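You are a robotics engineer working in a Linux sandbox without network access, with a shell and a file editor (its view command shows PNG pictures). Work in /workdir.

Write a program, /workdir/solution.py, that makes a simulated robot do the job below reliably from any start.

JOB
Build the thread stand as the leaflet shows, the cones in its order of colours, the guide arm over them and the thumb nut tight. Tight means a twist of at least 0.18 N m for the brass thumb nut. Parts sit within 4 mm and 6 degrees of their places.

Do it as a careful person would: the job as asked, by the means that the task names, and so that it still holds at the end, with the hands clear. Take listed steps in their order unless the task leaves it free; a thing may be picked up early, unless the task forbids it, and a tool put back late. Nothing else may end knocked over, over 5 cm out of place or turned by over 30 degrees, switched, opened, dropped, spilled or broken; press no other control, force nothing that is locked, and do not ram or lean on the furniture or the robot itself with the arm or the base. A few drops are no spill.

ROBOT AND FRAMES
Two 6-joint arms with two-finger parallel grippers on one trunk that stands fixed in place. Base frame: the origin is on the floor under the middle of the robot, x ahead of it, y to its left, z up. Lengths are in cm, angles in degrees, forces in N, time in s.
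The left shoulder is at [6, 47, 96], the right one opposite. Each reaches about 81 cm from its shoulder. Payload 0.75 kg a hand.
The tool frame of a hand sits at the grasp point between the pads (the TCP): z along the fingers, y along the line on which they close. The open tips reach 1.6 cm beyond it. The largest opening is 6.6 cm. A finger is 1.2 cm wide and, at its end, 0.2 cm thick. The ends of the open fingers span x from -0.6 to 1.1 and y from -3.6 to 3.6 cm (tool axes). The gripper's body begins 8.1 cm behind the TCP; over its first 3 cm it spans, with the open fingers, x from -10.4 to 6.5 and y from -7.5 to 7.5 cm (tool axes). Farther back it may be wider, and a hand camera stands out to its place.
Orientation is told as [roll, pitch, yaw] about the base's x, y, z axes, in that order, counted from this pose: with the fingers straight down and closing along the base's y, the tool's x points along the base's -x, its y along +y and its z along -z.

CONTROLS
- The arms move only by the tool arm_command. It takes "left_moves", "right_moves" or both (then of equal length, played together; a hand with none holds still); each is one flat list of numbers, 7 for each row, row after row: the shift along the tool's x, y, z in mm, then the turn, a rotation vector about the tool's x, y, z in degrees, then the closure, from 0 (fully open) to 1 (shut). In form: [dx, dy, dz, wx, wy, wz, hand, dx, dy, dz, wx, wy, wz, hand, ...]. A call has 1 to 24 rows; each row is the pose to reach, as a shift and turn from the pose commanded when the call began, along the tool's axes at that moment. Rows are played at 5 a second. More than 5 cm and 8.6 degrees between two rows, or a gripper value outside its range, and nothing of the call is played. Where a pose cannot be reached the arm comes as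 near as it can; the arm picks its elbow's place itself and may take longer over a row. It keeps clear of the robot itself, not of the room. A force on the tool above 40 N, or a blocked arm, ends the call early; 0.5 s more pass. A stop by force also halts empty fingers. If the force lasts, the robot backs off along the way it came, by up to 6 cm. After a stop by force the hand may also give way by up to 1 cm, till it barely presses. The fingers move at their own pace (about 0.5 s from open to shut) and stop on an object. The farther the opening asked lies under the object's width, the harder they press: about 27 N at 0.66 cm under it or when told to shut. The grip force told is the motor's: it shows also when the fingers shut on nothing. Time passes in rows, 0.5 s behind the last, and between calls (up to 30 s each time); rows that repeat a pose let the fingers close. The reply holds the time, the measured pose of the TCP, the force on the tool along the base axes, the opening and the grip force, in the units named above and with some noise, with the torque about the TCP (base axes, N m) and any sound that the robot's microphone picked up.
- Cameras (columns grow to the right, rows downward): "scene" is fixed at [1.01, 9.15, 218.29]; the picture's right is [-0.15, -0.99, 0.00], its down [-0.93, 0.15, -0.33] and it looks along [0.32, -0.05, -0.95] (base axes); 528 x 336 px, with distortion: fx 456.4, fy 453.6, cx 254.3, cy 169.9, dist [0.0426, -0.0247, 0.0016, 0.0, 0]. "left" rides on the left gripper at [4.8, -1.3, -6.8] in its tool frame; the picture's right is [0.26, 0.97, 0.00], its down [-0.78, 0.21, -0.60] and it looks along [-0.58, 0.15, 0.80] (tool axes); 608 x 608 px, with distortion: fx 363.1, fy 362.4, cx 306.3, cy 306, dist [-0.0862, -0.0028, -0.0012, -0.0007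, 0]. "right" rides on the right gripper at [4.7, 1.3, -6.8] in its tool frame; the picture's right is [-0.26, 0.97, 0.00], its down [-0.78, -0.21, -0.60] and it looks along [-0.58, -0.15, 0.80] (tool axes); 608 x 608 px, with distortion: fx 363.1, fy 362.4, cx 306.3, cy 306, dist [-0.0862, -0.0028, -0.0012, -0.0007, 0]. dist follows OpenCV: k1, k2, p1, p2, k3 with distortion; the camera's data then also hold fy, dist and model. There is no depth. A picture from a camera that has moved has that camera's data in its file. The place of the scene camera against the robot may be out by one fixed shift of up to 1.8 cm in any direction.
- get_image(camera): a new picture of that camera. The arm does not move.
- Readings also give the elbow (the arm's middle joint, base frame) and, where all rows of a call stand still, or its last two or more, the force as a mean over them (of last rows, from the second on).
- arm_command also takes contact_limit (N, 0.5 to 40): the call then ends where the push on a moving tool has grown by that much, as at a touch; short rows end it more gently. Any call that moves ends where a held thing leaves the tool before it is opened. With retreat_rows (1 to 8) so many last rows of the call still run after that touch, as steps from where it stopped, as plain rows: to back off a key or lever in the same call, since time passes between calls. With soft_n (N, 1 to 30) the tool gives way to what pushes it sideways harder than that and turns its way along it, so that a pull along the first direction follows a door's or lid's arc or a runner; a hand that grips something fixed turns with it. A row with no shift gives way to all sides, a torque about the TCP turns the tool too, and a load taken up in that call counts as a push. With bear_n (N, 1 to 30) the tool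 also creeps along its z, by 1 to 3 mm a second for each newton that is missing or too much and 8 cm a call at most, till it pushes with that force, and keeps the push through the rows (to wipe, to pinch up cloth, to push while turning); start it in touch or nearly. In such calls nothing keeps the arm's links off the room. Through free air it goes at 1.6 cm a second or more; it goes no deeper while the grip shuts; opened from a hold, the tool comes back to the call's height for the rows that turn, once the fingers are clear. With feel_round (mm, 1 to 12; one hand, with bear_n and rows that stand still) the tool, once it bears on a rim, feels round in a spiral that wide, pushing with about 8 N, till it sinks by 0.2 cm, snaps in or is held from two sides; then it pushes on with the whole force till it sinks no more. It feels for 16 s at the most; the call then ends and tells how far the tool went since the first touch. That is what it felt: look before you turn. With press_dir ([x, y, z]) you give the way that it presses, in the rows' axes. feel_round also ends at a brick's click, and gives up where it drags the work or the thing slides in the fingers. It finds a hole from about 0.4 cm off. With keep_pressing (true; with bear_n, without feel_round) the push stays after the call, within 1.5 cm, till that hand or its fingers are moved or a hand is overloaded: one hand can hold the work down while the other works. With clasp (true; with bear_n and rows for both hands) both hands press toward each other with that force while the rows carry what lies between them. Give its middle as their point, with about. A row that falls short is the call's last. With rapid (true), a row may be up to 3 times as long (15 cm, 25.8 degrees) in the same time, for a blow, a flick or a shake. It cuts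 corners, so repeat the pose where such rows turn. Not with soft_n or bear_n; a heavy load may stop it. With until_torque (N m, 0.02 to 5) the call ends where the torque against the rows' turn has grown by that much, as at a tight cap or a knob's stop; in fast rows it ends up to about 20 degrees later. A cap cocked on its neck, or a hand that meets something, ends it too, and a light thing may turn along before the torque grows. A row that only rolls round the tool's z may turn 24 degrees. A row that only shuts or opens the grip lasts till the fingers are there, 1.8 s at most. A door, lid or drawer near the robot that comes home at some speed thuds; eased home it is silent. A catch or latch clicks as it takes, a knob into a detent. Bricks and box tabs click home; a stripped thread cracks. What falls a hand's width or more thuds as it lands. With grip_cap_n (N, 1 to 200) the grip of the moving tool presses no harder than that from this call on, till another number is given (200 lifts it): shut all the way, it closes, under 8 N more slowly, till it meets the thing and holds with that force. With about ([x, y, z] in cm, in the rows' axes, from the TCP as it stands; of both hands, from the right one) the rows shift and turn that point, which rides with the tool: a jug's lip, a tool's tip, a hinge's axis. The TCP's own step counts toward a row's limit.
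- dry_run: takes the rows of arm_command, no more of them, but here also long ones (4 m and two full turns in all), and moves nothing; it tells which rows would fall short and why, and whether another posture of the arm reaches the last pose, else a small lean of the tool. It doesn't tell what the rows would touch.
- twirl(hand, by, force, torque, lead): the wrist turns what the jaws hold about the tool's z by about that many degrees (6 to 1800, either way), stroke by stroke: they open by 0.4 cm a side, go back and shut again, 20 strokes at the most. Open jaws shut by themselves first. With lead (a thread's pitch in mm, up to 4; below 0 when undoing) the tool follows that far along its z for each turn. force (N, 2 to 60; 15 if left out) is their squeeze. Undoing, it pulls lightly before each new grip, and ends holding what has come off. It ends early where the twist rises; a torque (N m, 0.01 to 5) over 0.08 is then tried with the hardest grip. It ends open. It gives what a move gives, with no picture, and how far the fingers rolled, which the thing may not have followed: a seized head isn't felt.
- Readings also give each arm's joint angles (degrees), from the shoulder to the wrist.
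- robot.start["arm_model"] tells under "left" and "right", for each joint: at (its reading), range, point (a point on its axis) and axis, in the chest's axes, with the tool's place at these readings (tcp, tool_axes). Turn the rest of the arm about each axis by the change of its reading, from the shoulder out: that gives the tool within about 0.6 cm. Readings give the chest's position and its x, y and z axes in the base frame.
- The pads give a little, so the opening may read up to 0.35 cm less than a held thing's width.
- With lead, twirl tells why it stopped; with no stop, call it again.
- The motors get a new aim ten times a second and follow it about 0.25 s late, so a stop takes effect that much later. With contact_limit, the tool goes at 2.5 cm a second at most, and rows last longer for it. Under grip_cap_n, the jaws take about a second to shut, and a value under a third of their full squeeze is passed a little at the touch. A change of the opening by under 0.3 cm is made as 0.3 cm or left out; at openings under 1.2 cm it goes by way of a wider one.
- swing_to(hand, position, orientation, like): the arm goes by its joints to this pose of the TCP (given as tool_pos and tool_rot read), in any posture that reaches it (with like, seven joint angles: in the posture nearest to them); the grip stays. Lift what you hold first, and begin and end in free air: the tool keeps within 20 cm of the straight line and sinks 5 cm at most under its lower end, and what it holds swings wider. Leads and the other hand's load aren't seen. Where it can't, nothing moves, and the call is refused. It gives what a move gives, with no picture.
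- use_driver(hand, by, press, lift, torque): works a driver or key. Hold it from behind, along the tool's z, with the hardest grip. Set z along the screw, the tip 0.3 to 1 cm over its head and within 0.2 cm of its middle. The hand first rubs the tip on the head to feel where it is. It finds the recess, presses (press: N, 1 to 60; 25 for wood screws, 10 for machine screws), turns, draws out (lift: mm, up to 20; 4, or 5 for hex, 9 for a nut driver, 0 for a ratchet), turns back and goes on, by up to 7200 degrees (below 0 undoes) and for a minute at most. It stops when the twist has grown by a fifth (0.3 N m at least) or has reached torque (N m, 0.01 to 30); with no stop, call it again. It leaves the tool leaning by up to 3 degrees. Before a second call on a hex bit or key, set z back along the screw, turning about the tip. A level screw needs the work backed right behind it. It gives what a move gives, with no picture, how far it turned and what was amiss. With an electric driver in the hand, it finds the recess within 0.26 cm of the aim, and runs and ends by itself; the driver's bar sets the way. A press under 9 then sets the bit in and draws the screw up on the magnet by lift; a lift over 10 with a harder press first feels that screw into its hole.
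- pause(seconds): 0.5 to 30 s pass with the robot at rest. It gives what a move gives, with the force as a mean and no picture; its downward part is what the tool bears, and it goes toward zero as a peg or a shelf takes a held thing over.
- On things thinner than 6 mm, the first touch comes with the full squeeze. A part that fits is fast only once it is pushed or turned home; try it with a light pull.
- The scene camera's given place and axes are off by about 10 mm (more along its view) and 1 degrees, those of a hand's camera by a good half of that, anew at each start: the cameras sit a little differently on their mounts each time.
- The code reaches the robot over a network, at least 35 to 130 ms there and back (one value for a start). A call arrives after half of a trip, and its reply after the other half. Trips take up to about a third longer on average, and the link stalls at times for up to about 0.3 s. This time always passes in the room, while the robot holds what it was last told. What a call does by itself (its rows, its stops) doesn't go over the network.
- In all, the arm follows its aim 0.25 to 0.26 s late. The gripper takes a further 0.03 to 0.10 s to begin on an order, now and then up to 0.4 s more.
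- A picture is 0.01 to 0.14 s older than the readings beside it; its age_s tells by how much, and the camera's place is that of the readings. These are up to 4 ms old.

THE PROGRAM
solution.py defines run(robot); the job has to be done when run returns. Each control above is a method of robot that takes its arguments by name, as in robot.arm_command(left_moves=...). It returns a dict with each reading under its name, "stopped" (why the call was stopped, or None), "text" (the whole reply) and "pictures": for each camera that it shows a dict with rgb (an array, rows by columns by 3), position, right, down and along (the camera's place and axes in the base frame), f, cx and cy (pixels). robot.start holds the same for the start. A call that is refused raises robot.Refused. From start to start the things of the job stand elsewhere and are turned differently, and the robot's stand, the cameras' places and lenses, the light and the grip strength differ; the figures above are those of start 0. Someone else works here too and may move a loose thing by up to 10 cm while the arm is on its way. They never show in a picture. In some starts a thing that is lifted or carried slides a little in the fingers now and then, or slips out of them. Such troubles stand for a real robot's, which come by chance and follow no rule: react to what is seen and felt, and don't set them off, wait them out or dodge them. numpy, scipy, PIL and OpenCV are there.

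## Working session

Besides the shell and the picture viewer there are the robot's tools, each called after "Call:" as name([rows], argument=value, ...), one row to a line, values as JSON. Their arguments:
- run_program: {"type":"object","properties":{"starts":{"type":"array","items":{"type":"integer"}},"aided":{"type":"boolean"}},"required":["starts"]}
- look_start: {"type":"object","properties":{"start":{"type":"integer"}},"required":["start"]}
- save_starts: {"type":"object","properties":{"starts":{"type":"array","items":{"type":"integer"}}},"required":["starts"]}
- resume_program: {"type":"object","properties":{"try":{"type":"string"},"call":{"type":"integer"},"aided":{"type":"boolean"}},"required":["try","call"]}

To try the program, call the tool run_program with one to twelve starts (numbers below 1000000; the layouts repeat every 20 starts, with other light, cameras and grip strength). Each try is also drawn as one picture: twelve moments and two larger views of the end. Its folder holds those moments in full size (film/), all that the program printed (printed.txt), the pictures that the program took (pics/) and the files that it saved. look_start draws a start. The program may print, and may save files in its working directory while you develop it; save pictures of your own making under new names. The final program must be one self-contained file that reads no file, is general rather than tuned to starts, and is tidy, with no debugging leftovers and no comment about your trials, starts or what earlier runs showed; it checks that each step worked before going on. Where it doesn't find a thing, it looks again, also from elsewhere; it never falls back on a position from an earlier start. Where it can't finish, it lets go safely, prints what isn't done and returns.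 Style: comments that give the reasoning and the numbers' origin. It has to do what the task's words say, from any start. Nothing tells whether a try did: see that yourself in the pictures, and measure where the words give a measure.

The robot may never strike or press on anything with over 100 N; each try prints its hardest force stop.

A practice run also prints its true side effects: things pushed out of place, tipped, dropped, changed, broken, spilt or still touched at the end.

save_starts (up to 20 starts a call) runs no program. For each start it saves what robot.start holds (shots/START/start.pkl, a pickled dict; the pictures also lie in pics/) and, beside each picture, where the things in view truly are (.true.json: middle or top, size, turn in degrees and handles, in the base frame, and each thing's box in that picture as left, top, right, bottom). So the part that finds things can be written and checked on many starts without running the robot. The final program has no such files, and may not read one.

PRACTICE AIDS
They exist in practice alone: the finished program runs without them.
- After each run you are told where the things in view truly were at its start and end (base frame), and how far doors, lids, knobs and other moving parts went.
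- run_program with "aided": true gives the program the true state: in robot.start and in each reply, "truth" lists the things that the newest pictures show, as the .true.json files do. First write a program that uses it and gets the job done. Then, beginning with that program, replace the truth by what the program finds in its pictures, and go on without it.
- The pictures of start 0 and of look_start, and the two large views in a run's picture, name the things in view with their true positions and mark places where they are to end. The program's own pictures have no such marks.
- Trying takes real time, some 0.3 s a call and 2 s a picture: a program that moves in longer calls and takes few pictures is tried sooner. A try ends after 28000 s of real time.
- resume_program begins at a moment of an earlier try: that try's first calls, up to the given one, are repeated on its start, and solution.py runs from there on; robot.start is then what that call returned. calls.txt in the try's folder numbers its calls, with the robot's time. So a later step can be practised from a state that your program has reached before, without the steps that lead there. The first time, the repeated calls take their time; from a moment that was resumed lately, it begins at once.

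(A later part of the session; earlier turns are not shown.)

```bash
cd /workdir; cat src/h_plan.py; cat src/j_nut.py
```

```text
# ---------------------------------------------------------------------------------------------
# Planning: which arm takes a part, by what grip, with what tilt and heading
# ---------------------------------------------------------------------------------------------

PAD = np.array([0.33, 0.0, 1.0])  # middle of the pads' ends in the tool's frame, 0.65 cm behind the tips
TIPS = np.array([[-0.16, 0.0, 1.65], [0.83, 0.0, 1.65]])  # the corners of those ends
SLACK = 1.5  # how much wider than a part the fingers open round it


class Grip:
    """The pads' place on a part, its width there, and the hand's heading against the part (None: any)."""

    def __init__(self, point, width, facing=None, cost=0.0):
        self.point, self.width, self.facing, self.cost = np.array(point, float), width, facing, cost

    def fits(self, width):
        return self.width - 0.55 < width < self.width + 0.3  # the pads give by up to 0.35 cm

    def tool(self, place, heading, tilt):
        R = grip_axes(heading, tilt)
        return pose(R, apply(place, self.point) - R @ PAD)


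# The finger tips stay 0.3 cm above whatever lies under them. Tall parts are taken near the top, from
# where they hang straight; the guide arm as near to its hub and to its weight's middle as reach allows.
GRIPS = {
    SPINDLE: [Grip((0, 0, 8.2), 0.8)],
    DISH: [Grip((0, 0, 1.35), 2.0)],
    SLEEVE: [Grip((0, 0, 2.1), 2.95)],
    CONE: [Grip((0, 0, 7.4), 4.4)],
    NUT: [Grip((0, 0, 1.1), 2.74)],
    MAST: [Grip((0, 0, 17.6), 1.2, 0), Grip((0, 0, 20.1), 0.78, 0, 0.5)]
    + [Grip((0, 0, 21.7), 0.58, f, 2.0) for f in (30, 45, 60)],
    GUIDE: [Grip((-3.3, 0, 1.05), 1.2, f) for f in (0, 180)] + [Grip((0, 0, 1.2), 2.4, f, 0.3) for f in (0, 180)]
    + [Grip((-SOCKET_X, y, 1.05), 1.4, f, 0.5 + 0.15 * abs(y)) for y in (-5, -2.2, 2.2, 5) for f in (90, -90)],
}
TILTS = (0, 10, 20, 28, 36, 43, 50, 56, 64, 72)
# Grips for turning a fallen part over: the jaws close along the axis of the turn, and the finger tips have to
# clear the bench before and after it. That takes a grip of its own for a flat part that is upside down.
# A part that has rolled up against something is fetched away by its ends.
HOLDS = {
    DISH: [Grip((0, 0, 0.3), 6.0)],
    SLEEVE: [Grip((0, 0, 1.6), 3.0)] + [Grip((0, 0, 1.6), 3.2, f) for f in (90, -90)],
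    CONE: [Grip((0, 0, 5.5), 4.7)],
    NUT: [Grip((0, 0, z), 2.74) for z in (0.4, 1.05)] + [Grip((0, 0, 0.71), 1.42, f) for f in (90, -90)],
    GUIDE: [Grip((0, 0, z), 2.4, f) for z in (0.7, 1.1) for f in (0, 180)],
}
# The leans at which a part can be let go on the bench, by its outline. A dish falls upright from up to 84 degrees.
RESTS = {DISH: (50, 80), SLEEVE: (0, 90, 180), CONE: (0, 96), NUT: (0, 90, 180), GUIDE: (0, -90, -174)}


class Seat:
    """Where a part is to go: `height` up the axis of a frame on its parent (of the room, without one).
    At each of the `entries`, the highest first, its foot has to find a hole or a peg."""

    def __init__(self, parent, frame, height, *entries):
        self.parent, self.frame, self.height, self.entries = parent, frame, height, entries
        self.entry = max(entries, default=height)

    def at(self, height):
        return (self.parent.world if self.parent else np.eye(4)) @ self.frame @ pose(None, UP * height)

    @property
    def place(self):
        return self.at(self.height)

    def linked(self):
        return self.parent.frame(self.frame @ pose(None, UP * self.height))


class Stance:
    """A way to come straight down on a place with a grip."""

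    def __init__(self, arm, grip, heading, tilt, joints, cost):
        self.arm, self.grip, self.heading, self.tilt, self.joints, self.cost = arm, grip, heading, tilt, joints, cost


def stance(arm, room, grip, place, heading, tilt, rise):
    """Judge one way to stand over a place, from the grip itself up to `rise`; None if it won't do."""
    tool, joints = grip.tool(place, heading, tilt), []
    for height in np.linspace(0, rise, math.ceil(rise / 3) + 1):
        joints.append(arm.joints_for(raised(tool, height), joints[-1] if joints else None))
        if not allowed(arm, joints[-1]):
            return None
    joints = np.array(joints)
    straight, stretch = np.abs(joints[:, 4]).min(), joints[:, 2].min()
    # With the wrist nearly straight, two of its joints would have to whirl to keep the tool's axes.
    if straight < 9 or np.abs(np.diff(joints, axis=0)).max() > 22:
        return None
    gap = np.inf
    for q in joints:
        gap = min(gap, room.gap(arm, q, grip.width + SLACK, tips_low=True))
        if gap < 0.15:
            return None
    # Each term is about 1 where a stance begins to be a nuisance. An elbow under 28 degrees can't make fine steps.
    cost = (tilt / 45) ** 2 + 3 * max(1.3 - gap, 0) ** 2 + max(20 - straight, 0) / 12
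    cost += max(45 - stretch, 0) ** 2 / 400 + max(28 - stretch, 0) / 2
    cost += sum(np.abs(joints[0] - failure).max() < 10 for failure in arm.failures)
    return Stance(arm, grip, heading, tilt, joints, cost + np.abs(joints[0, [3, 5]]).sum() / 250)


def best_stance(arm, room, kind, grip, place, tilt, rise):
    if grip.facing is None:
        headings = bearing(place[:3, 3] - arm.kin.shoulder) + np.arange(-100, 101, 12.5)
    else:
        headings = bearing(place[:3, 0]) + grip.facing + np.arange(0, 360, kind.symmetry)
    options = (stance(arm, room, grip, place, heading, tilt, rise) for heading in headings)
    return min(filter(None, options), key=lambda option: option.cost, default=None)


def stances(arms, room, kind, place, seat=None):
    """The best stance over a place for each arm, grip and tilt that has one."""
    found = {}
    for arm, grip, tilt in itertools.product(arms, GRIPS[kind], TILTS):
        found[arm, grip, tilt] = best_stance(arm, room, kind, grip, place, tilt, max(hover(kind, grip), clearing(seat)))
    return {key: option for key, option in found.items() if option}


def turning_stances(arms, room, kind, place):
    """The best stance at a part in any attitude for each arm, hold and tilt against the part's own axis.

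    At the bench the hand's body leaves it tilts from -43 to 51 degrees. Those that are tried take in -41 and 49,
    which make a quarter turn between them."""
    heading, lean = kind.attitude(place)
    lean = next((rest for rest in (*RESTS[kind], 0, 180) if abs(wrapped(rest - lean)) < FLAT), lean)
    found, floor = {}, kind.heights(place).min()
    holds = [grip for grip in HOLDS[kind] if lean == 90 or grip.facing not in (90, -90)]
    for arm, grip, against in itertools.product(arms, holds, range(-171, 180, 10)):
        for facing in range(0, 360, 180 if lean % 180 else 20) if grip.facing is None else [grip.facing]:
            tilt = wrapped(against + (lean if facing else -lean))
            if abs(tilt) < 90 and apply(grip.tool(place, heading + facing, tilt), TIPS)[:, 2].min() > floor + 0.12:
                option = stance(arm, room, grip, place, heading + facing, tilt, hover(kind, grip, place))
                if option and option.cost <= found.get((arm, grip, against), option).cost:
                    found[arm, grip, against] = option
    return found


def best_carry(taking, giving):
    """The cheapest pair of stances that share arm, grip and tilt against the part."""
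    pairs = [(taking[key].cost + giving[key].cost + key[1].cost, taking[key], giving[key])
             for key in taking if key in giving]
    return min(pairs, key=lambda pair: pair[0], default=(np.inf, None, None))


def hover(kind, grip, place=np.eye(4)):
    """How far above its grip the hand waits, with the finger tips 2.8 cm over the part."""
    return kind.heights(place).max() - apply(place, grip.point)[2] + 3.5


def clearing(seat):
    """How far a part has to rise to be 2 cm clear of its seat."""
    return 2 + (seat.entry - seat.height if seat else 0)


def sweep(arm, room, grip, place, tilt):
    """The headings, highest first, through which a tilted hand can swing round an upright axis."""
    middle = bearing(place[:3, 3] - arm.kin.shoulder)

    def within_reach(heading):
        joints = [arm.joints_for(raised(grip.tool(place, heading, tilt), height)) for height in (0, 1)]
        return all(allowed(arm, q) and q[2] > 28 and abs(q[4]) > 14 and room.gap(arm, q, grip.width + SLACK) > 1
                   for q in joints)

    sides = [list(itertools.takewhile(within_reach, middle + way * np.arange(0, 70, 3.5))) for way in (1, -1)]
    return np.array(sides[0][:0:-1] + sides[1])


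# ---------------------------------------------------------------------------------------------
# Screwing the thumb nut down
# ---------------------------------------------------------------------------------------------

TIGHT = 0.18  # N m, as the job says


class Spanner:
    """The nut is too far out for an upright hand, so a tilted one swings round the stud in strokes.

    The pads limit the twist. They slip on the nut at about 0.01 N m for each newton of grip, which is
    enough for the job and too little to harm an M6 thread."""
    # With the pads' middle under 0.95 cm up the nut, the finger tips drag the guide arm along; over 1.8 cm they
    # miss the knurls.
    GRIP, HOME = Grip((0, 0, 1.33), 2.74), MAST_SHOULDER + HUB_TOP
    FIRM = 0.12  # N m; twice what it takes to turn the nut while it runs free
    ASKEW = 3.0  # degrees; with the mast's lean, that takes the guide arm's middle 3 mm from its place

    def __init__(self, hands, nut):
        """Choose the arm for a wide swing with little tilt, and mark the headings at which the twist is read."""
        self.hands, self.nut, self.guide, room = hands, nut, hands.scene.one(GUIDE), hands.room_at(nut.seat)
        options = [(sweep(arm, room, self.GRIP, nut.seat.at(self.HOME), tilt), arm, tilt)
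                   for arm in hands.arms for tilt in TILTS]
        options = [(headings, arm, tilt) for headings, arm, tilt in options if len(headings) > 4
                   and stance(arm, room, self.GRIP, nut.place, np.median(headings), tilt, hover(NUT, self.GRIP))]
        if not options:
            raise Trouble("neither hand can turn the thumb nut")
        headings, self.arm, self.tilt = max(options, key=lambda option: np.ptp(option[0]) - 2.2 * option[2])
        # The twist rises and falls with the knurls every 30 degrees, so it takes four readings 14 degrees apart.
        self.marks = np.linspace(headings[0], headings[-1], max(round(np.ptp(headings) / 14), 4) + 1)
        self.middle, self.gap = np.mean(headings), 0.0

    def at(self, heading, shift=(0, 0, 0)):
        return pose(None, shift) @ self.GRIP.tool(self.nut.place, heading, self.tilt)

    @property
    def heading(self):
        return bearing(self.arm.tool[:3, 2] - self.arm.tool[:3, 0])

    def turn_to(self, heading, shift=(0, 0, 0)):
        """Swing round the stud; gives the twist about it that is read at the end (N m)."""
        arm, turn = self.arm, wrapped(heading - self.heading)
        headings = self.heading + np.linspace(0, turn, math.floor(abs(turn) / 7.5) + 2)[1:]
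        reply = arm.follow([self.at(heading, shift) for heading in headings], free=arm.opening > 0)
        lever = (arm.tool[:3, 3] - self.nut.place[:3, 3]) / 100
        return reply[arm.side + "_torque"][2] + np.cross(lever, reply[arm.side + "_wrist_force"])[2]

    def look(self):
        """See how far the nut still is over the guide arm's hub, and how the guide arm is turned."""
        self.hands.scene.jostle(self.nut.seat.parent)
        self.guide.loosen(spread(0, [0, 0, 2]))
        for doubt in (0.03, 0.3):
            self.nut.loosen(spread([0, 0, doubt], 0))
            if self.hands.sees(self.nut, self.arm):
                self.gap = self.hands.offset(self.nut, self.nut.seat)[0][2] - self.HOME
                return
        raise Trouble("the thumb nut doesn't show on the stud")

    def grip_at(self, mark):
        """A stretched arm overdoes small corrections, so a miss is made good by a new swing with another aim."""
        arm, trim = self.arm, np.zeros(3)
        for _ in range(5):
            self.turn_to(mark, trim)
            self.look()
            miss = arm.miss(self.at(mark), PAD)[:3]
            if np.abs(miss).max() < 0.33:
                arm.set_opening(0)
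                if abs(arm.miss(self.at(mark), PAD)[2]) < 0.45 and self.GRIP.fits(arm.width):
                    return
                self.let_go()
            trim += 0.7 * miss
            self.turn_to(mark + math.copysign(22, self.middle - mark), trim)
        raise Trouble("the fingers don't get a fair grip on the thumb nut")

    def let_go(self):
        self.arm.set_opening(self.GRIP.width + SLACK)

    def idle_stroke(self):
        """What the joints' own friction reads as at the marks."""
        self.turn_to(self.marks[0])
        return [self.turn_to(mark) for mark in self.marks[1:]]

    def turn_gripping(self, heading):
        """Turn with the nut between the pads; gives the twist, or None if the nut has walked out between them.
        While it is high on the stud, a push of 2 N makes the thread take hold."""
        width = self.arm.width
        try:
            twist = self.turn_to(heading, -0.25 * UP * (self.gap > 0.35))
        except Trouble:
            if self.arm.width > width - 0.15:
                raise
        return twist if self.arm.width > width - 0.15 else None

    def stroke(self, first, idle):
        """Grip at a mark and turn till the swing ends, the nut stands or it is lost.
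        Gives the last four twists if they are firm, else none."""
        twists, firm = [], False
        self.grip_at(self.marks[first])
        for mark, friction in zip(self.marks[first + 1:], idle[first:]):
            twist = self.turn_gripping(mark)
            if twist is None:
                break
            twists.append(twist - friction)
            firm = np.mean(twists[-4:]) > self.FIRM
            if firm and len(twists) > 3:
                self.turn_gripping(self.heading + 2.5)  # takes the mast back to the middle of its play
                break
        if not firm:
            self.nut.place = raised(self.nut.place, -THREAD * (self.marks[first] - mark) / 360 * (self.gap > 0))
        self.let_go()
        return twists[-4:] * int(firm)

    def straighten(self):
        """If the guide arm has been clamped askew, slacken the nut until its own weight squares it on the
        mast again; tells whether that was needed."""
        for strokes in range(5):
            self.look()
            if abs(self.hands.skew(self.guide)) < self.ASKEW or self.gap > 0.3:
                break
            self.grip_at(self.marks[-1])
            self.turn_to(self.marks[0])
            self.let_go()
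        return strokes > 0

    def screw_down(self):
        """Gives the twist that the nut has withstood on the guide arm."""
        hands, arm = self.hands, self.arm
        hands.part, arm.grip = self.nut, self.GRIP
        hands.park(hands.other(arm))
        hands.travel(arm, arm.joints_for(self.at(self.middle, UP * hover(NUT, self.GRIP))))
        self.let_go()
        self.look()
        arm.settle(self.at(self.middle), 0.2, PAD, speed=5)
        idle = np.median([self.idle_stroke() for _ in range(3)], 0)
        twists, twist, slackenings = [], 0.0, 0  # the twists of the latest strokes, as long as each was firm
        for _ in range(round(1.5 * (self.nut.seat.height - self.HOME) / THREAD * 360 / np.ptp(self.marks)) + 20):
            latest = self.stroke((len(self.marks) - 5) // 2 * bool(twists), idle)
            twists = twists + latest if latest else []
            if twists and slackenings < 3 and self.straighten():
                twists, slackenings = [], slackenings + 1
            # The thread keeps the highest twist that it has had. A single reading may be 0.04 N m off, so a fifth
            # of them have to vouch for it.
            twist = np.quantile(twists, 0.8) if len(twists) > 15 and self.gap < 0.3 else 0.0
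            if twist > TIGHT + 0.04 or len(twists) > 31:
                break
        self.turn_to(self.middle)
        arm.rise(hover(NUT, self.GRIP))
        return twist
```

```bash
cd /workdir; cat src/i_job.py
```

```text
# ---------------------------------------------------------------------------------------------
# The robot's skills: looking, travelling, taking a part and putting it on its seat
# ---------------------------------------------------------------------------------------------

# Tool poses of the left arm (x, y, z, heading, tilt), mirrored for the right one. They are high enough to
# clear anything in the kit, cover the bench between them, and differ enough to show the joints' errors.
LOOKOUTS = [(33, 8, 34, -10, -8), (36, 10, 30, -12, 20), (28, 24, 32, -40, 5), (32, 27, 36, 5, -12),
            (48, 30, 35, 0, -5), (49, 25, 32, -85, -8)]
PARKING = (22, 34, 34, -25, 0)
RODS = (SPINDLE, MAST)


def loose_in_hand(thing, grip, slide, turn):
    """The doubt of a held part: it can slide between the pads and turn about their axis, but hardly else."""
    lever = carried(np.eye(6), -thing.place[:3, :3] @ grip.point)
    sideways, awry = min(slide / 3, 0.04), min(turn / 3, 0.5 + turn / 15)
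    return lever @ spread([slide, sideways, slide], [awry, turn, awry]) @ lever.T


def aim_within(thing):
    """A cone's bore is wide; the chamfers that lead the other parts are 0.1 cm."""
    return 0.25 if thing.kind is CONE else 0.08


class Hands:
    def __init__(self, robot):
        self.robot, self.belief, self.rng = robot, Belief(), np.random.default_rng(1)
        self.arms = [Arm(self, "left"), Arm(self, "right")]
        self.scene = Scene(self.belief, self.arms)
        self.watcher = None  # the idle arm, while its camera is on the seat that the other one serves
        self.part = None  # the part that a hand has last reached for
        self.eyes = []  # the places to which the cameras have been sent

    def call(self, control, **arguments):
        try:
            reply = getattr(self.robot, control)(**arguments)
        except self.robot.Refused as refusal:
            raise Refusal(f"{control} was refused: {refusal}")
        for arm in self.arms:
            arm.take_readings(reply)
        return reply

    def other(self, arm):
        return self.arms[arm is self.arms[0]]

    def look(self, *arms):
        """All pictures are taken before any is worked on, since the joints creep meanwhile."""
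        arms = [arm for arm in arms if arm]
        pictures = [self.robot.get_image(camera=arm.side)["pictures"][arm.side] for arm in arms]
        shots = [self.scene.develop(arm, picture) for arm, picture in zip(arms, pictures)]
        for shot in shots:
            self.scene.take_in(shot)
        return shots

    def sees(self, thing, *arms):
        return any(thing in shot.seen for shot in self.look(*arms))

    def posture(self, arm, x, y, z, heading, tilt):
        side = 1 if arm.side == "left" else -1
        return arm.joints_for(pose(grip_axes(side * heading, tilt), [x, side * y, z]))

    def room_for(self, arm, but=()):
        other = self.other(arm)
        return Room(self.scene, but, arm_balls(other, other.q, other.width))

    def travel(self, arm, q, ask_for_room=True):
        """Go to a posture by a clear way. If there is none, or the arm is stopped, the other one makes room."""
        if not allowed(arm, q):
            raise Trouble(f"the {arm.side} arm doesn't reach there")
        for last in (False, True):
            try:
                path = route(arm, q, self.room_for(arm), self.rng)
                if path is None:
                    raise Trouble(f"no clear way for the {arm.side} arm")
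                for waypoint in path:
                    if np.abs(waypoint - arm.q).max() > 0.3 or not arm.synced:
                        arm.swing(waypoint)
                return
            except Trouble as trouble:
                if last or isinstance(trouble, Slipped):
                    raise
            if ask_for_room and not self.other(arm).load:
                self.park(self.other(arm), False)

    def park(self, arm, ask_for_room=True):
        self.travel(arm, self.posture(arm, *PARKING), ask_for_room)

    def viewpoints(self, arm, targets, room, screens, across=None, distances=(19, 25, 33), dips=(12, 25, 40, 60),
                   anew=False):
        """Postures from which the arm's camera sees the target points, the best first. Seen at a right angle
        to the level direction `across`, they show just what another camera can't tell: the depth.
        With `anew`, the directions of the latest views are shunned."""
        middle, found = np.mean(targets, 0), []
        radial = bearing(middle - arm.kin.shoulder)
        for heading, dip, distance in itertools.product(radial + np.arange(-90, 91, 15), dips, distances):
            # The camera looks 36 degrees above the fingers; the targets go 10 degrees below its axis,
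            # where the fingers hide nothing.
            R = grip_axes(heading, 90 - dip - 36 + 10)
            ray = rz(bearing(R @ arm.seat[:3, 2])) @ rot([0, dip * DEG, 0])[:, 0]
            eye = middle - distance * ray
            q = arm.joints_for(pose(R, eye - R @ arm.seat[:3, 3]))
            if allowed(arm, q) and abs(q[4]) > 8:  # with a straight wrist, the robot may split the roll another way
                cost = distance / 15 + abs(dip - 25) / 50 + abs(heading - radial) / 200
                if across is not None:
                    cost += 1.2 / max(abs(math.sin((bearing(ray) - bearing(across)) * DEG)), 0.2)
                if anew:
                    cost += sum(4 / age for age, before in enumerate(self.eyes[:-5:-1], 1)
                                if angle(middle - before, ray) < 25)
                found.append((cost + 6 * hidden_by(screens, eye, np.array(targets)).mean(), q))
        found.sort(key=lambda option: option[0])
        return (q for _, q in found if room.gap(arm, q, OPEN) > 2)

    def take_up(self, arm, viewpoints):
        """Go to the first of the viewpoints that can be reached."""
        for q in itertools.islice(viewpoints, 5):
            try:
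                self.travel(arm, q)
            except Slipped:
                raise
            except Trouble:
                continue
            arm.set_opening(OPEN)
            self.eyes.append(apply(arm.tool, arm.seat[:3, 3]))
            return True
        return False

    def look_at(self, arm, targets, **options):
        screens = [(thing.kind.shape, thing.world, 0.2) for thing in self.scene.things
                   if np.linalg.norm(thing.world[:2, 3] - np.mean(targets, 0)[:2]) > 1.5]
        if self.take_up(arm, self.viewpoints(arm, targets, self.room_for(arm), screens, **options)):
            return self.look(arm)[0]
        return None

    def post_watcher(self, seat, giving, across=None):
        """Put the idle arm where it sees the part meet its seat from the side, clear of the other's postures.
        With `across`, it goes to a new place, from where that direction shows."""
        arm, watcher, thing = giving.arm, self.other(giving.arm), giving.arm.load
        balls = [arm_balls(arm, q, 4.0) for q in [arm.q, *giving.joints[[0, -1]]]]
        balls += [outline_balls(thing.kind, seat.at(height))[::4] for height in (seat.height, seat.entry + 2)]
        room = Room(self.scene, (), np.vstack(balls))
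        tool = giving.grip.tool(seat.at(seat.entry), giving.heading, giving.tilt)
        targets = [seat.at(seat.entry + h)[:3, 3] for h in (-1.5, 0, 0.8, thing.kind.height / 4)]
        screens = [(HAND, tool, 0.5)] + [(other.kind.shape, other.world, 0.2) for other in self.scene.things
                                         if other not in (thing, seat.parent, *self.touched_at(seat))]
        anew, across = across is not None, rz(giving.heading)[:, 0] if across is None else across
        if seat.parent and self.take_up(watcher, self.viewpoints(watcher, targets, room, screens, across, anew=anew)):
            self.watcher = watcher
        else:
            self.watcher = None
            self.park(watcher)

    def touched_at(self, seat):
        """The rod that a seat is on, with all that is on it already."""
        on_a_rod = seat and seat.parent and seat.parent.kind in RODS
        return [seat.parent] + self.scene.riders(seat.parent) if on_a_rod else []

    def room_at(self, seat, but=(), to_come=()):
        """What a hand has to keep clear of at a seat: of all that is on its rod, only the guide arm's bar."""
        touched = self.touched_at(seat)
        bars = [(CROSS_BAR, thing.place) for thing in touched if thing.kind is GUIDE and thing not in but]
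        return Room(self.scene, [*touched, *but], to_come=[*to_come, *bars])

    def take(self, thing, stance):
        """Come down on a part, looking again on the way in case it has been moved, grip it and lift it."""
        arm, grip, kind = stance.arm, stance.grip, thing.kind
        planned, lift, over = thing.place.copy(), max(clearing(thing.seat), 3.0), hover(kind, grip, thing.place)
        directed = bool(kind.symmetry) or FLAT < thing.lean < 180 - FLAT
        self.part, arm.grip = thing, grip

        def goal(height):
            turned = wrapped(kind.attitude(thing.place)[0] - kind.attitude(planned)[0]) * directed
            return raised(grip.tool(thing.place, stance.heading + turned, stance.tilt), height)

        def check(doubt):
            if not thing.seat:
                thing.loosen(spread([doubt, doubt, 0], [0, 0, 5 * doubt * directed]))
            if not self.sees(thing, arm):
                thing.misses += 1
            if thing.misses or np.linalg.norm(apply(thing.place, grip.point) - apply(planned, grip.point)) > 0.8:
                raise Trouble(f"the {kind.name} isn't where it was")

        arm.failures.append(stance.joints[0])  # until the part is up
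        self.park(self.other(arm))
        arm.set_opening(min(arm.opening, grip.width + SLACK))
        self.travel(arm, arm.joints_for(goal(max(over, clearing(thing.seat) * bool(self.touched_at(thing.seat))))))
        arm.set_opening(grip.width + SLACK)
        check(0.15)
        arm.line(goal(over - 2.2))
        check(0.03)
        arm.settle(goal(0), 0.15, PAD, speed=5)
        check(0.03)
        if np.linalg.norm(arm.miss(goal(0), PAD)[:3]) > 0.25:
            arm.settle(goal(0), 0.2, PAD)
        arm.set_opening(0)
        if not grip.fits(arm.width):
            raise Trouble(f"the fingers shut to {arm.width:.1f} cm on the {kind.name}")
        held = inv(arm.tool) @ thing.place
        held[1, 3] -= apply(held, grip.point)[1]  # the fingers centre it
        if not thing.seat:  # and square its axis with the pads, if it is free to turn
            axis = held[:3, 2]
            square = unit(axis * ([0, 1, 0] if abs(axis[1]) > 0.7 else [1, 0, 1]))
            held = turned_about(held, grip.point, rot(np.cross(axis, square)) @ held[:3, :3])
        arm.load, arm.load_width, arm.source = thing, arm.width, thing.seat
        thing.place, thing.holder, thing.seat = held, arm, None
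        self.belief.renew(thing.slot, loose_in_hand(thing, grip, 0.1, 0.9 if kind in RODS else 1.5))
        arm.views = 0
        arm.rise(lift)
        self.check_load(arm)
        arm.failures.pop()

    def check_load(self, arm, watcher=None, slide=0.0, turn=0.0):
        """Measure how the part sits in the hand, where it may have slid and turned by about so much (cm, degrees),
        or by more if the pictures say so. As a rule the watcher's view goes first: it is the more telling one."""
        thing, grip = arm.load, arm.grip
        arm.check_grip()
        thing.loosen(loose_in_hand(thing, grip, max(slide, 0.015), max(turn, 0.1)))
        shots = self.look(arm, watcher)[::-1]
        jumps = [loose_in_hand(thing, grip, *jump) for jump in ((0.2, 3), (0.6, 9))]
        jumped = self.scene.grant_jump(shots, thing, jumps)
        for wider in (0, 1, 1):
            arm.views = 1 if jumped or slide or wider else arm.views + 1
            doubt = wider * loose_in_hand(thing, grip, 1.0, 18)
            thing.loosen(doubt)
            # The hand's own camera sees the part the same way each time, errors included, so that tells ever less.
            if any([self.scene.measure(shot, thing, worth=arm.views ** -2.0 if shot.arm is arm else 1.0)
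                    for shot in jumped or shots]):
                return
            thing.loosen(-doubt)
        raise Trouble(f"the {thing.kind.name} can't be made out in the {arm.side} hand")

    def blind_side(self, thing, seat):
        """The largest level doubt of a part's foot against its seat, as a vector (cm)."""
        slope = held_against(thing.frame, lambda: seat.parent.frame(seat.frame @ pose(None, UP * seat.entry)))()[1][:2]
        values, vectors = np.linalg.eigh(slope @ self.belief.cov @ slope.T)
        return np.r_[vectors[:, 1] * math.sqrt(values[1]), 0]

    def tool_over(self, seat, stance, height, aside=(0, 0, 0)):
        """The tool's pose that puts the part in hand on the seat's axis, turned as the stance has it."""
        thing, target = stance.arm.load, seat.at(height)
        turned = target[:3, :3].T @ grip_axes(stance.heading, stance.tilt) @ thing.place[:3, :3]
        yaw = math.degrees(math.atan2(turned[1, 0] - turned[0, 1], turned[0, 0] + turned[1, 1]))
        if thing.kind.symmetry:
            yaw -= wrapped(yaw, thing.kind.symmetry)
        return pose(None, aside) @ target @ pose(rz(yaw)) @ inv(thing.place)

    def offset(self, thing, seat):
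        """A part's foot in the seat's frame, and the angle between their axes."""
        relative = inv(seat.at(0)) @ thing.world
        return relative[:3, 3], angle(relative[:3, 2], UP)

    def skew(self, thing):
        """How far a part is turned against the base (degrees)."""
        turn = bearing(thing.place[:3, 0]) - bearing(self.scene.one(BASE).place[:3, 0])
        return wrapped(turn, thing.kind.symmetry) if thing.kind.symmetry else 0

    def line_up(self, seat, stance, height, aside):
        arm, foot = stance.arm, stance.arm.load.place[:3, 3]
        for _ in range(3):
            arm.settle(self.tool_over(seat, stance, height, aside), aim_within(arm.load), foot, speed=4, tries=3)
            self.check_load(arm, self.watcher)
            miss = arm.miss(self.tool_over(seat, stance, height, aside), foot)
            if np.linalg.norm(miss[:2]) < aim_within(arm.load) and np.linalg.norm(miss[3:5]) < 1.2 * DEG:
                return

    def watch_anew(self, seat, stance):
        """Move the watcher to where it shows what the pictures so far have told least."""
        arm = stance.arm
        self.post_watcher(seat, stance, self.blind_side(arm.load, seat))
        self.check_load(arm, self.watcher)

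    def feel_after(self, seat, arm):
        """Where the part's foot has got to in the seat's frame, after a touch that may have shifted both."""
        if self.touched_at(seat):
            self.scene.jostle(seat.parent)
        self.check_load(arm, self.watcher, 0.05, 0.5)
        return self.offset(arm.load, seat)[0]

    def stir(self, seat, stance, height, shift=0.35, lean=1.2):
        """Under a light push, lead the part twice round its place, by up to `shift` cm and `lean` degrees.
        That slips it off a rim or a ledge, and frees it where it binds."""
        arm, goal = stance.arm, self.tool_over(seat, stance, height)
        foot = pose(None, arm.load.place[:3, 3])
        twists = [np.r_[shift * rz(45 * k)[:, 0], lean * DEG * (rz(-45 * k)[:, 0] + UP * math.sin(k))]
                  * min(k / 2, (16 - k) / 2, 1) for k in range(17)]
        arm.follow([nudged(goal @ foot, twist) @ inv(foot) for twist in twists], free=False)

    def enter(self, seat, stance, entry):
        """Thread the part onto its seat. The arm gives about 1 cm for 7 N, so a miss only presses lightly.
        After two misses the aim goes round the place that the cameras tell, in case they are a little out."""
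        arm, thing = stance.arm, stance.arm.load
        depth, enough = min(0.9, entry - seat.height + 0.3), min(0.45, 0.6 * (entry - seat.height))
        for misses, turn in enumerate((0, 0, 0, 180, 90, 270)):
            if misses == 1 or (misses == 0 and np.linalg.norm(self.blind_side(thing, seat)) > 1.2 * aim_within(thing)):
                self.watch_anew(seat, stance)
            aside = rz(turn) @ unit(self.blind_side(thing, seat)) * 1.6 * aim_within(thing) * (misses > 1)
            self.line_up(seat, stance, entry + 0.45, aside)
            arm.line(self.tool_over(seat, stance, entry - depth, aside), speed=2, free=False)
            for stirred in (False, True):
                foot = self.feel_after(seat, arm)
                if np.linalg.norm(foot[:2]) > 0.8:  # no part gets down beside its seat nearer than 1 cm
                    break
                if foot[2] < entry - enough:
                    return
                if not stirred:
                    self.stir(seat, stance, entry - depth)
            arm.rise(entry + 1.0 - foot[2], speed=3)
        raise Trouble(f"the {thing.kind.name} won't go onto its seat")

    def let_go(self, arm, seat):
        """Open the fingers. The part drops by what it still lacked, and settles within its play."""
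        thing, arm.load = arm.load, None
        place, link = thing.frame()
        lacking, tilt = place[2, 3] - seat.place[2, 3], 2.5 if thing.kind is GUIDE else 1.0
        doubt = spread([0.1, 0.1, 0.1 + abs(lacking) / 2], [tilt, tilt, tilt * bool(thing.kind.symmetry)])
        thing.move_to(raised(place, -lacking), link, doubt)
        thing.seat = seat if seat.parent else None
        arm.set_opening(arm.grip.width + SLACK)
        if self.touched_at(seat):
            self.scene.jostle(seat.parent)

    def lower(self, arm, tool):
        """Lower the part in hand to the bench with the tool's given axes and let go, whichever way up it then is."""
        thing = arm.load
        self.travel(arm, arm.joints_for(raised(tool, 3)))
        arm.settle(raised(tool, 0.7), 0.3, PAD, speed=5)
        arm.line(raised(tool, -0.15 - thing.kind.heights(tool @ thing.place).min()), speed=2, free=False)
        arm.check_grip()
        arm.set_opening(arm.grip.width + SLACK)
        place, link = thing.frame()
        thing.move_to(place, link, tumbling(thing.kind, place, 0.2, 4))
        arm.load, thing.unsure = None, VIEWS
        arm.rise(hover(thing.kind, arm.grip, place), speed=8, free=True)

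    def put(self, seat, stance, across=None):
        """Put the part in hand on a seat and let go; tells whether it shows there. Once it is threaded on, it is
        let go even if it binds, since it is mostly the hand that cocks it."""
        arm, thing = stance.arm, stance.arm.load
        self.travel(arm, arm.joints_for(self.tool_over(seat, stance, seat.entry + 2)))
        self.post_watcher(seat, stance, across)
        self.check_load(arm, self.watcher, 0.04, 0.4)
        for entry in seat.entries:
            self.enter(seat, stance, entry)
        for press in (0.8, 1.3, None):  # cm: up to 9 N
            arm.line(self.tool_over(seat, stance, seat.height - 0.2), speed=4, free=False)
            height = self.feel_after(seat, arm)[2]
            if height < seat.height + 0.2 or not press:
                break
            self.stir(seat, stance, height - press)
        self.let_go(arm, seat)
        arm.rise(max(hover(thing.kind, stance.grip), clearing(seat)), speed=8, free=True)
        return self.sees(thing, arm, self.watcher)
```

```bash
cd /workdir; cat src/k_build.py
```

```text
# ---------------------------------------------------------------------------------------------
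# The job
# ---------------------------------------------------------------------------------------------

BOSSES, SOCKET = [(0, PITCH), (0, 0), (0, -PITCH)], [(SOCKET_X, 0)]
# The leaflet's steps in their order: each kind's places on the base, left to right, and its height there.
STEPS = {SPINDLE: (BOSSES, PLATE_TOP), DISH: (BOSSES, BOSS_TOP), SLEEVE: (BOSSES, BOSS_TOP + DISH_TOP),
         CONE: (BOSSES, BOSS_TOP + DISH_FLOOR), MAST: (SOCKET, PLATE_TOP), GUIDE: (SOCKET, PLATE_TOP + MAST_SHOULDER),
         NUT: (SOCKET, PLATE_TOP + STUD_TOP - NUT_COLLAR)}
SPARE_TRIES = 24  # for each step, beyond one for each part; a part that falls takes up to four, being stuck six
AWKWARD = 7.0  # the cost of a carry above which it pays to look for one in two stages


class Job(Hands):
    def __init__(self, robot):
        super().__init__(robot)
        self.seats, self.tight = {}, False
        self.roomy = {}  # the places at which loose parts have been found to have room enough

    def lookouts(self):
        """Go through the lookouts that can be reached, with a picture at each."""
        for arm in self.arms:
            self.park(self.other(arm))
            for lookout in LOOKOUTS:
                if self.take_up(arm, [self.posture(arm, *lookout)]):
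                    self.look(arm)
                    yield lookout

    def survey(self):
        scene = self.scene
        for arm in self.arms:
            arm.line(raised(arm.tool, max(33 - arm.tool[2, 3], 0.5)))
        for _ in self.lookouts():
            pass
        for kind in (BASE, RACK):
            if not self.find(kind):
                raise Trouble(f"the {kind.name} isn't to be seen")
        if not self.search(lambda: scene.all(LEAFLET), apply(scene.one(BASE).place, [15, 0, 10])):
            raise Trouble("the leaflet isn't to be seen")
        for kind in SOUGHT:
            self.find(kind)
        self.park(self.arms[1])
        for _ in range(4):
            if scene.leaflet_hues is None:
                drawing = apply(scene.one(LEAFLET).place @ LEAFLET_FACE, [0, 10.5, 5])
                self.look_at(self.arms[0], [drawing], distances=(35,), anew=True)
        if scene.leaflet_hues is None:
            raise Trouble("the leaflet's colours can't be read")
        self.stock_rack()

    def stock_rack(self):
        """The rack looks the same from both ends; the mast, which towers over one of them, tells them apart."""
        rack = self.scene.one(RACK)
        arm = min(self.arms, key=lambda arm: np.linalg.norm(rack.place[:3, 3] - arm.kin.shoulder))
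        for _ in range(4):
            over_ends = [apply(rack.place, [0, y, 11]) for y in (-7, 7)]
            shot = self.look_at(arm, over_ends, distances=(30,), across=rack.place[:3, 1], anew=True)
            if not shot:
                continue
            ends = [Seat(rack, pose(None, [0, way * RACK_MAST, 0]), RACK_FLOOR) for way in (1, -1)]
            screens = self.scene.screens(shot)
            supports = [self.scene.fit(shot, end.linked, MAST.shape, None, screens, IN_A_HOLE)[0].support
                        for end in ends]
            if max(supports) > 0.45 and np.ptp(supports) > 0.12:
                break
        else:
            raise Trouble("the mast isn't to be seen in the rack")
        rack.place = rack.place @ pose(rz(180 * np.argmax(supports)))
        for kind, y in [(SPINDLE, y) for y in RACK_SPINDLES] + [(MAST, RACK_MAST)]:
            seat = Seat(rack, pose(None, [0, y, 0]), RACK_FLOOR, RACK_TOP)
            place, link = seat.linked()
            thing = self.scene.add(kind, place, IN_A_HOLE, link)
            thing.seat = seat
            self.scene.measure(shot, thing)

    def search(self, found, near=None, distances=(25, 33)):
        """Look round a point, then all over the bench, until `found()` holds."""
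        arms = [] if near is None else sorted(self.arms, key=lambda arm: np.linalg.norm(near - arm.kin.shoulder))
        for arm in 2 * arms:
            if not found():
                self.park(self.other(arm))
                self.look_at(arm, [near], distances=distances, dips=(40, 60), anew=True)
        lookouts = self.lookouts()
        while not found() and next(lookouts, None):
            pass
        return found()

    def find(self, kind):
        """See to it that all things of a kind are accounted for. A part that doesn't turn up may have fallen over."""
        near = next((stray.middle for stray in self.scene.strays(kind)), None)
        found = self.search(lambda: self.scene.count(kind) == (len(STEPS[kind][0]) if kind in STEPS else 1), near)
        for stray in self.scene.strays(kind):
            stray.unsure = VIEWS * (kind in RESTS)
        return found

    def size_up(self, thing):
        """Look at a fallen part from close by until it is clear how it lies."""
        distances = close_by(thing.kind) - np.array([5, 2])
        return self.search(lambda: not thing.unsure or thing.misses > 1, thing.middle, distances) and not thing.unsure

    def occupant(self, seat):
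        return next((thing for thing in self.scene.things if thing.seat is seat), None)

    def nominal(self, kind):
        """Where the parts of a kind are to end."""
        spots, height = STEPS[kind]
        return [self.scene.one(BASE).place @ pose(None, [*spot, height]) for spot in spots]

    def make_seats(self, kind):
        """Rods go into the base; all else goes onto a rod, which may lean a little."""
        base, (spots, height) = self.scene.one(BASE), STEPS[kind]
        if kind in RODS:
            entry = BOSS_TOP if kind is SPINDLE else SOCKET_TOP
            return [Seat(base, pose(None, [*spot, 0]), height, entry) for spot in spots]
        if spots is BOSSES:
            return [Seat(self.occupant(seat), np.eye(4), height - PLATE_TOP, SPINDLE_TOP)
                    for seat in self.seats[SPINDLE]]
        mast = self.occupant(self.seats[MAST][0])
        yaw = bearing((inv(mast.place) @ base.place)[:3, 0])
        entries = (STUD_TOP, TENON_TOP) if kind is GUIDE else (STUD_TOP,)
        return [Seat(mast, pose(rz(yaw - wrapped(yaw, 90))), height - PLATE_TOP, *entries)]

    def taking(self, thing, but=(), to_come=()):
        return stances(self.arms, self.room_at(thing.seat, [thing, *but], to_come), thing.kind, thing.place, thing.seat)

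    def giving(self, kind, seat, but=()):
        return stances(self.arms, self.room_at(seat, but), kind, seat.place, seat)

    @property
    def midway(self):
        """The spot in front of the base, which both hands reach well."""
        return self.scene.one(BASE).place @ pose(None, [-14, 0, 0])

    def bare_spots(self, thing, reserved=()):
        """Places on the bench where a part has 1.5 cm to spare; first those that are near midway, have 3 cm,
        and lie far enough from the edge for a part that slips there to stay on the bench."""
        stand = [(kind, place) for kind in STEPS for place in self.nominal(kind)]
        kind, room = thing.kind, Room(self.scene, [thing], to_come=[*reserved, *stand])
        bare = cv2.morphologyEx(self.scene.bare.astype(np.uint8), cv2.MORPH_CLOSE, np.ones((5, 5)))
        on_the_bench = bare & (self.scene.inland(GRID) > 0.5)
        outline = kind.shape.points[::5] * [1, 1, 0]
        for yaw in np.arange(0, kind.symmetry or 1, 30):
            mask = footprint(kind, yaw, 1.0)
            cover = cv2.filter2D(on_the_bench.astype(np.float32), -1, mask / mask.sum(), borderType=cv2.BORDER_CONSTANT)
            options, chosen = [], []
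            for cell in GRID[::3, ::3][cover[::3, ::3] > 0.97]:
                place = pose(rz(yaw), [*cell, 0])
                spare = room.distances(np.c_[apply(place, outline), np.zeros(len(outline))]).min()
                if spare > 1.5:
                    brink = max(10 - self.scene.inland(cell), 0)
                    options.append((apart(place, self.midway) - 4 * min(spare, 3) + 2 * brink, place))
            for _, place in sorted(options, key=lambda option: option[0]):
                if len(chosen) < (3 if kind.symmetry else 8) and all(apart(place, other) > 6 for other in chosen):
                    chosen.append(place)
                    yield Seat(None, place, 0.0)

    def best_relay(self, thing, taking, giving=None, to_come=()):
        """The cheapest first stage of a carry that goes on to `giving`: its total cost, its spot and its stances."""
        room, options = Room(self.scene, [thing], to_come=to_come), [(np.inf, None, None, None)]
        for spot in self.bare_spots(thing, to_come) if taking and thing.kind not in RODS else ():
            there = stances(self.arms, room, thing.kind, spot.place)
            cost, first, second = best_carry(taking, there)
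            options.append((cost + best_carry(there, giving or there)[0], spot, first, second))
        return min(options, key=lambda option: option[0])

    def stand_up(self, thing):
        """Take a lying part a stage nearer to standing, by the fewest stages; tells whether there is a way."""
        kind, room = thing.kind, Room(self.scene, [thing])
        spots = list(itertools.islice(self.bare_spots(thing), None if kind.symmetry else 4))
        here, stages = turning_stances(self.arms, room, kind, thing.place), []

        def best_stage(start):
            """The cost to the end, the stances and the place of the best stage on from some stances."""
            carries = [(rest, *best_carry(start, there), place) for rest, place, there in stages]
            return min([(rest + cost, *stage) for rest, cost, *stage in carries], key=lambda stage: stage[0],
                       default=(np.inf, None, None, None))

        for lean in RESTS[kind] if here else ():
            level = []
            for spot, turn in itertools.product(spots, range(0, 360, 30 if lean % 180 and not kind.symmetry else 360)):
                place = turned_about(spot.place, kind.shape.centre, spot.place[:3, :3] @ tipped(turn, lean))
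                place = raised(place, -kind.heights(place).min())
                if room.distances(outline_balls(kind, place)).min() > 1:
                    there = turning_stances(self.arms, room, kind, place)
                    level.append((0 if 0 <= lean < 90 else best_stage(there)[0], place, there))
            stages += level
            cost, taking, giving, place = best_stage(here)
            if cost < np.inf:
                self.take(thing, taking)
                self.lower(giving.arm, giving.grip.tool(place, giving.heading, giving.tilt))
                return True
        return False

    def carry(self, thing, seat, taking, giving):
        """Take a part and put it on a seat. If it won't go on, back off and come anew, watched from elsewhere."""
        arm, across = giving.arm, None
        self.take(thing, taking)
        for last in (False, False, True):
            try:
                seen = self.put(seat, giving, across)
                break
            except Trouble as trouble:
                if last or isinstance(trouble, Slipped) or not arm.load:
                    raise
                print(f"{trouble}; trying again")
            self.back_off(arm)
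            giving = self.stance_in_hand(arm, [seat])[1]
            across = rz(giving.heading)[:, 0]
        if seat.parent:
            self.verify(thing, seat, seen)

    def stance_in_hand(self, arm, seats):
        """The first of the seats that a part can be brought to as it now sits in the hand, and the stance for it."""
        thing = arm.load
        self.check_load(arm, None, 0.1, 1.5)
        tilt = math.degrees(math.atan2(-thing.place[0, 2], -thing.place[2, 2]))
        for seat in seats:
            rise = max(hover(thing.kind, arm.grip), clearing(seat))
            option = best_stance(arm, self.room_at(seat), thing.kind, arm.grip, seat.place, tilt, rise)
            if option:
                return seat, option
        raise Trouble(f"the {arm.side} arm can't set the {thing.kind.name} down as it holds it")

    def verify(self, thing, seat, seen):
        """The part has to show on its seat, within the job's 4 mm and 6 degrees less the doubt of the sighting."""
        sightings = thing.sightings - seen
        if not seen:
            thing.loosen(spread([0.2, 0.2, 0.5], [2, 2, 0]))
        if not self.search(lambda: thing.sightings > sightings, seat.place[:3, 3]):
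            self.lose(thing)
            raise Trouble(f"the {thing.kind.name} isn't on its seat")
        foot, lean = self.offset(thing, seat)
        # A rod's foot shows poorly, but within 1 cm of a hole and as low as its floor it can only be in it.
        beside = np.linalg.norm(foot[:2]) > (1.0 if thing.kind in RODS else 0.35)
        if beside or not -0.7 < foot[2] - seat.height < 0.3 or lean > 5:
            thing.seat = Seat(seat.parent, seat.frame, foot[2], *seat.entries)
            raise Trouble(f"the {thing.kind.name} doesn't sit right")
        if thing.kind in RODS:
            self.scene.bed(thing)

    def lose(self, thing):
        """A part that has fallen is somewhere on the bench, most likely under where it was."""
        place = thing.world
        thing.move_to(pose(rz(bearing(place[:3, 0])), [*place[:2, 3], 0]), None, spread([1, 1, 0.01], [0.1, 0.1, 5]))
        thing.seat, thing.misses, thing.unsure = None, 1, VIEWS * (thing.kind in RESTS)

    def let_fall(self, arm):
        """A part that slips out right over a seat may be caught by it, which is yet to be seen."""
        thing, arm.load = arm.load, None
        self.lose(thing)
        for seat in filter(None, [arm.source, *self.seats.get(thing.kind, [])]):
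            if not self.occupant(seat) and apart(seat.place, thing.place) < 1.5:
                thing.move_to(*seat.linked(), IN_A_HOLE)
                thing.seat, thing.misses, thing.unsure = seat, 1, 0

    def back_off(self, arm):
        """Straight up is free wherever the hands work: rods, holes and parts all stand upright."""
        if not arm.load:
            arm.set_opening(max(arm.width, arm.grip.width) + SLACK if arm.closure > 0.99 else arm.opening)
        for _ in range(6):
            to_things, to_other = self.room_for(arm).gaps(arm, arm.q, arm.width, loaded=True)
            if to_things < 2 and to_other > 0:
                arm.rise(2.5)

    def set_down(self, arm):
        """Put what a hand holds back into the rack, or on the bare bench."""
        thing = arm.load
        if arm.grip in HOLDS.get(thing.kind, ()):
            return self.lay_down(arm)
        self.put(*self.stance_in_hand(arm, [arm.source] if thing.kind in RODS else self.bare_spots(thing)))

    def lay_down(self, arm):
        """The last resort for a part that can't be made out or set upright: lower it to the bench as it hangs,
        else with the fingers pointing down."""
        thing, room = arm.load, self.room_for(arm)
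        down = grip_axes(bearing(self.midway[:3, 3] - arm.kin.shoulder), 10)
        for R, spot in itertools.product((arm.tool[:3, :3], down), self.bare_spots(thing)):
            hanging = pose(R) @ thing.place
            lowest = np.r_[apply(hanging, thing.kind.shape.centre)[:2], thing.kind.heights(hanging).min()]
            tool = pose(R, spot.place[:3, 3] - lowest)
            if all(allowed(arm, q) and room.gap(arm, q, arm.grip.width + SLACK, loaded=True, tips_low=True) > 0.3
                   for q in (arm.joints_for(raised(tool, height)) for height in (0, 5))):
                return self.lower(arm, tool)
        raise Trouble(f"there is no room for the {thing.kind.name} on the bench")

    def stand_clear(self):
        for arm in self.arms:
            if arm.has_lost_load:
                self.let_fall(arm)
            self.back_off(arm)

    def empty_hands(self):
        self.stand_clear()
        for arm, get_rid in itertools.product(self.arms, (self.set_down, self.set_down, self.lay_down)):
            try:
                if arm.load:
                    get_rid(arm)
            except Trouble as trouble:
                print(trouble)
                self.stand_clear()
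        if any(arm.load for arm in self.arms):
            raise Trouble("a hand can't be emptied")
        if self.part and self.part.seat and self.part.misses:
            self.verify(self.part, self.part.seat, False)
        elif self.part and not self.part.seat and self.part.kind in RESTS:
            self.part.unsure = VIEWS  # it may have been knocked over, or have been misjudged

    def suits(self, thing, seat):
        """A part that hangs on a seat has to be put right there; a cone goes where the leaflet shows its colour."""
        def hangs_on(part):
            return bool(part.seat) and part.seat.parent is seat.parent and part.seat.frame is seat.frame

        if any(map(hangs_on, self.scene.all(thing.kind))):
            return hangs_on(thing)
        if thing.kind is CONE:
            return np.argmax(np.array(self.scene.leaflet_hues) @ thing.hue) == self.seats[CONE].index(seat)
        return True

    def advance(self, kind, seats):
        """Bring one part of a kind onto one of the open seats, or a stage nearer to it."""
        scene = self.scene
        self.find(kind)
        parts = [thing for thing in scene.all(kind)
                 if thing.seat not in self.seats[kind] and thing not in scene.strays(kind)]
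        parts = [thing for thing in parts if self.size_up(thing)]
        lying = [thing for thing in parts if thing.lean > FLAT and not thing.seat]
        if any(map(self.stand_up, lying)):
            return
        parts = [thing for thing in parts if thing not in lying]
        taking = {thing: self.taking(thing) for thing in parts}
        giving = {seat: self.giving(kind, seat) for seat in seats}
        carries = {(thing, seat): best_carry(taking[thing], giving[seat])
                   for thing in parts for seat in seats if self.suits(thing, seat)}
        if not carries:
            for thing in lying:
                thing.unsure = VIEWS
            raise Stuck(f"the {kind.name} lies where no hand can stand it up" if lying else
                        f"no {kind.name} is to be found for the open seats")
        # Parts are dealt out to the seats as a whole, so that no hard pair is left over for the end.
        deals = [[pair for pair in zip(order, seats) if pair in carries]
                 for order in itertools.permutations(parts + [None] * len(seats), len(seats))]
        deal = min(deals, key=lambda deal: sum(min(carries[pair][0], 2 * AWKWARD) - 100 for pair in deal))
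        # The seat that is hardest to reach is served first, while its neighbours are low.
        hardship = {pair: carries[pair][2].cost if carries[pair][2] else -1 - (not taking[pair[0]]) for pair in deal}
        thing, seat = max(deal, key=hardship.get)
        cost, first, second = carries[thing, seat]
        if cost > AWKWARD:
            relay = self.best_relay(thing, taking[thing], giving[seat])
            if relay[0] + 1 < cost:
                return self.carry(thing, *relay[1:])
        if not first:
            return self.make_room(thing, seat)
        self.carry(thing, seat, first, second)

    @staticmethod
    def stands_loose(thing):
        return thing.kind in STEPS and not (thing.seat or thing.misses or thing.unsure) and thing.lean < FLAT

    def make_room(self, thing, seat):
        """Move a loose part that keeps the fingers from this one or its seat, else one that is in the way midway."""
        loose = [other for other in self.scene.things if self.stands_loose(other) and other is not thing]

        def ways(*but):
            return min(len(self.taking(thing, but)), len(self.giving(thing.kind, seat, but)))

        near = sorted(loose, key=lambda other: min(apart(other.place, thing.place), apart(other.place, seat.place)))[:3]
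        movers = sorted((other for other in near if ways(other) > ways()), key=ways, reverse=True)
        movers += sorted(loose, key=lambda other: apart(other.place, self.midway))[:2]
        for other in movers:
            _, spot, first, second = self.best_relay(other, self.taking(other), to_come=[(thing.kind, self.midway)])
            if spot and apart(spot.place, other.place) > 3:
                self.carry(other, spot, first, second)
                return self.look_at(first.arm, [self.midway[:3, 3]], distances=(33,), dips=(60,))
        raise Stuck(f"neither hand can get the {thing.kind.name} to its seat")

    def clear_ahead(self, kind):
        """Move away, while they can still be reached, the later parts that the growing stand would hem in."""
        order = list(STEPS)
        for thing in self.scene.things:
            judged = thing in self.roomy and apart(thing.place, self.roomy[thing]) < 1.5
            if thing.kind in order[order.index(kind) + 1:] and self.stands_loose(thing) and not judged:
                earlier = order[:order.index(thing.kind)]
                gone = [other for other in self.scene.things if other.kind in earlier]
                standing = earlier + [thing.kind] * (STEPS[thing.kind][0] is BOSSES)
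                to_come = [(k, place) for k in standing for place in self.nominal(k)]
                later = min((option.cost for option in self.taking(thing, gone, to_come).values()), default=np.inf)
                if later > 3:
                    taking = self.taking(thing)
                    relay = self.best_relay(thing, taking, to_come=to_come)
                    if not relay[1] or relay[2].cost + 1 > later:
                        continue
                    self.carry(thing, *relay[1:])
                self.roomy[thing] = thing.place

    def persist(self, done, act, tries):
        """Act until a step is done. After any trouble the hands are emptied and the bench is seen afresh."""
        upset = False
        while tries > 0:
            tries -= 1
            try:
                if upset:
                    self.empty_hands()
                upset = False
                if done():
                    return
                act()
            except Trouble as trouble:
                print(trouble)
                upset, tries = True, tries - 5 * isinstance(trouble, Stuck)
        if upset or not done():
            raise Trouble("too many tries have failed")

    def install(self, kind):
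        seats = self.seats[kind] = self.make_seats(kind)

        def act():
            self.clear_ahead(kind)
            self.advance(kind, [seat for seat in seats if not self.occupant(seat)])

        self.persist(lambda: all(map(self.occupant, seats)), act, len(seats) + SPARE_TRIES)

    def tighten(self):
        seat = self.seats[NUT][0]
        if not self.occupant(seat):
            return self.install(NUT)
        twist = Spanner(self, self.occupant(seat)).screw_down()
        if twist < TIGHT:
            raise Trouble("the thumb nut hasn't come down tight on the guide arm")
        self.tight, seat.height = True, Spanner.HOME
        print(f"the thumb nut holds a twist of {twist:.2f} N m")

    def build(self):
        self.persist(lambda: self.scene.all(MAST), self.survey, 3)
        for kind in STEPS:
            self.install(kind)
        self.persist(lambda: self.tight, self.tighten, 5)

    def undone(self):
        """What is missing or out of place, as last seen."""
        faults = []
        for kind, (spots, _) in STEPS.items():
            right = 0
            for seat in filter(self.occupant, self.seats.get(kind, [])):
                foot, lean = self.offset(self.occupant(seat), seat)
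                turn = max(lean, abs(self.skew(self.occupant(seat))))
                right += np.linalg.norm(foot - seat.height * UP) < 0.4 and turn < 6
            if right < len(spots):
                faults.append(f"{kind.name}: {right} of {len(spots)} in place")
        return faults + ["the thumb nut isn't tight"] * (not self.tight)

    def finish(self):
        """Empty the hands, look the stand over and take the arms out of the way."""
        def look_over():
            for arm in self.arms if self.scene.all(BASE) else ():
                stand = [apply(self.scene.one(BASE).place, [2, 0, z]) for z in (3, 22)]
                self.look_at(arm, stand, distances=(36,), dips=(25, 40))
                self.park(arm)

        for action in (self.empty_hands, self.empty_hands, look_over):
            try:
                action()
            except Trouble as trouble:
                print(trouble)


def run(robot):
    job = Job(robot)
    try:
        job.build()
    except Exception as trouble:  # whatever it was, no part may be left hanging in a hand
        print(f"giving up: {trouble}")
    job.finish()
    faults = job.undone()
    print("not done: " + "; ".join(faults) if faults else "the thread stand is built")
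```

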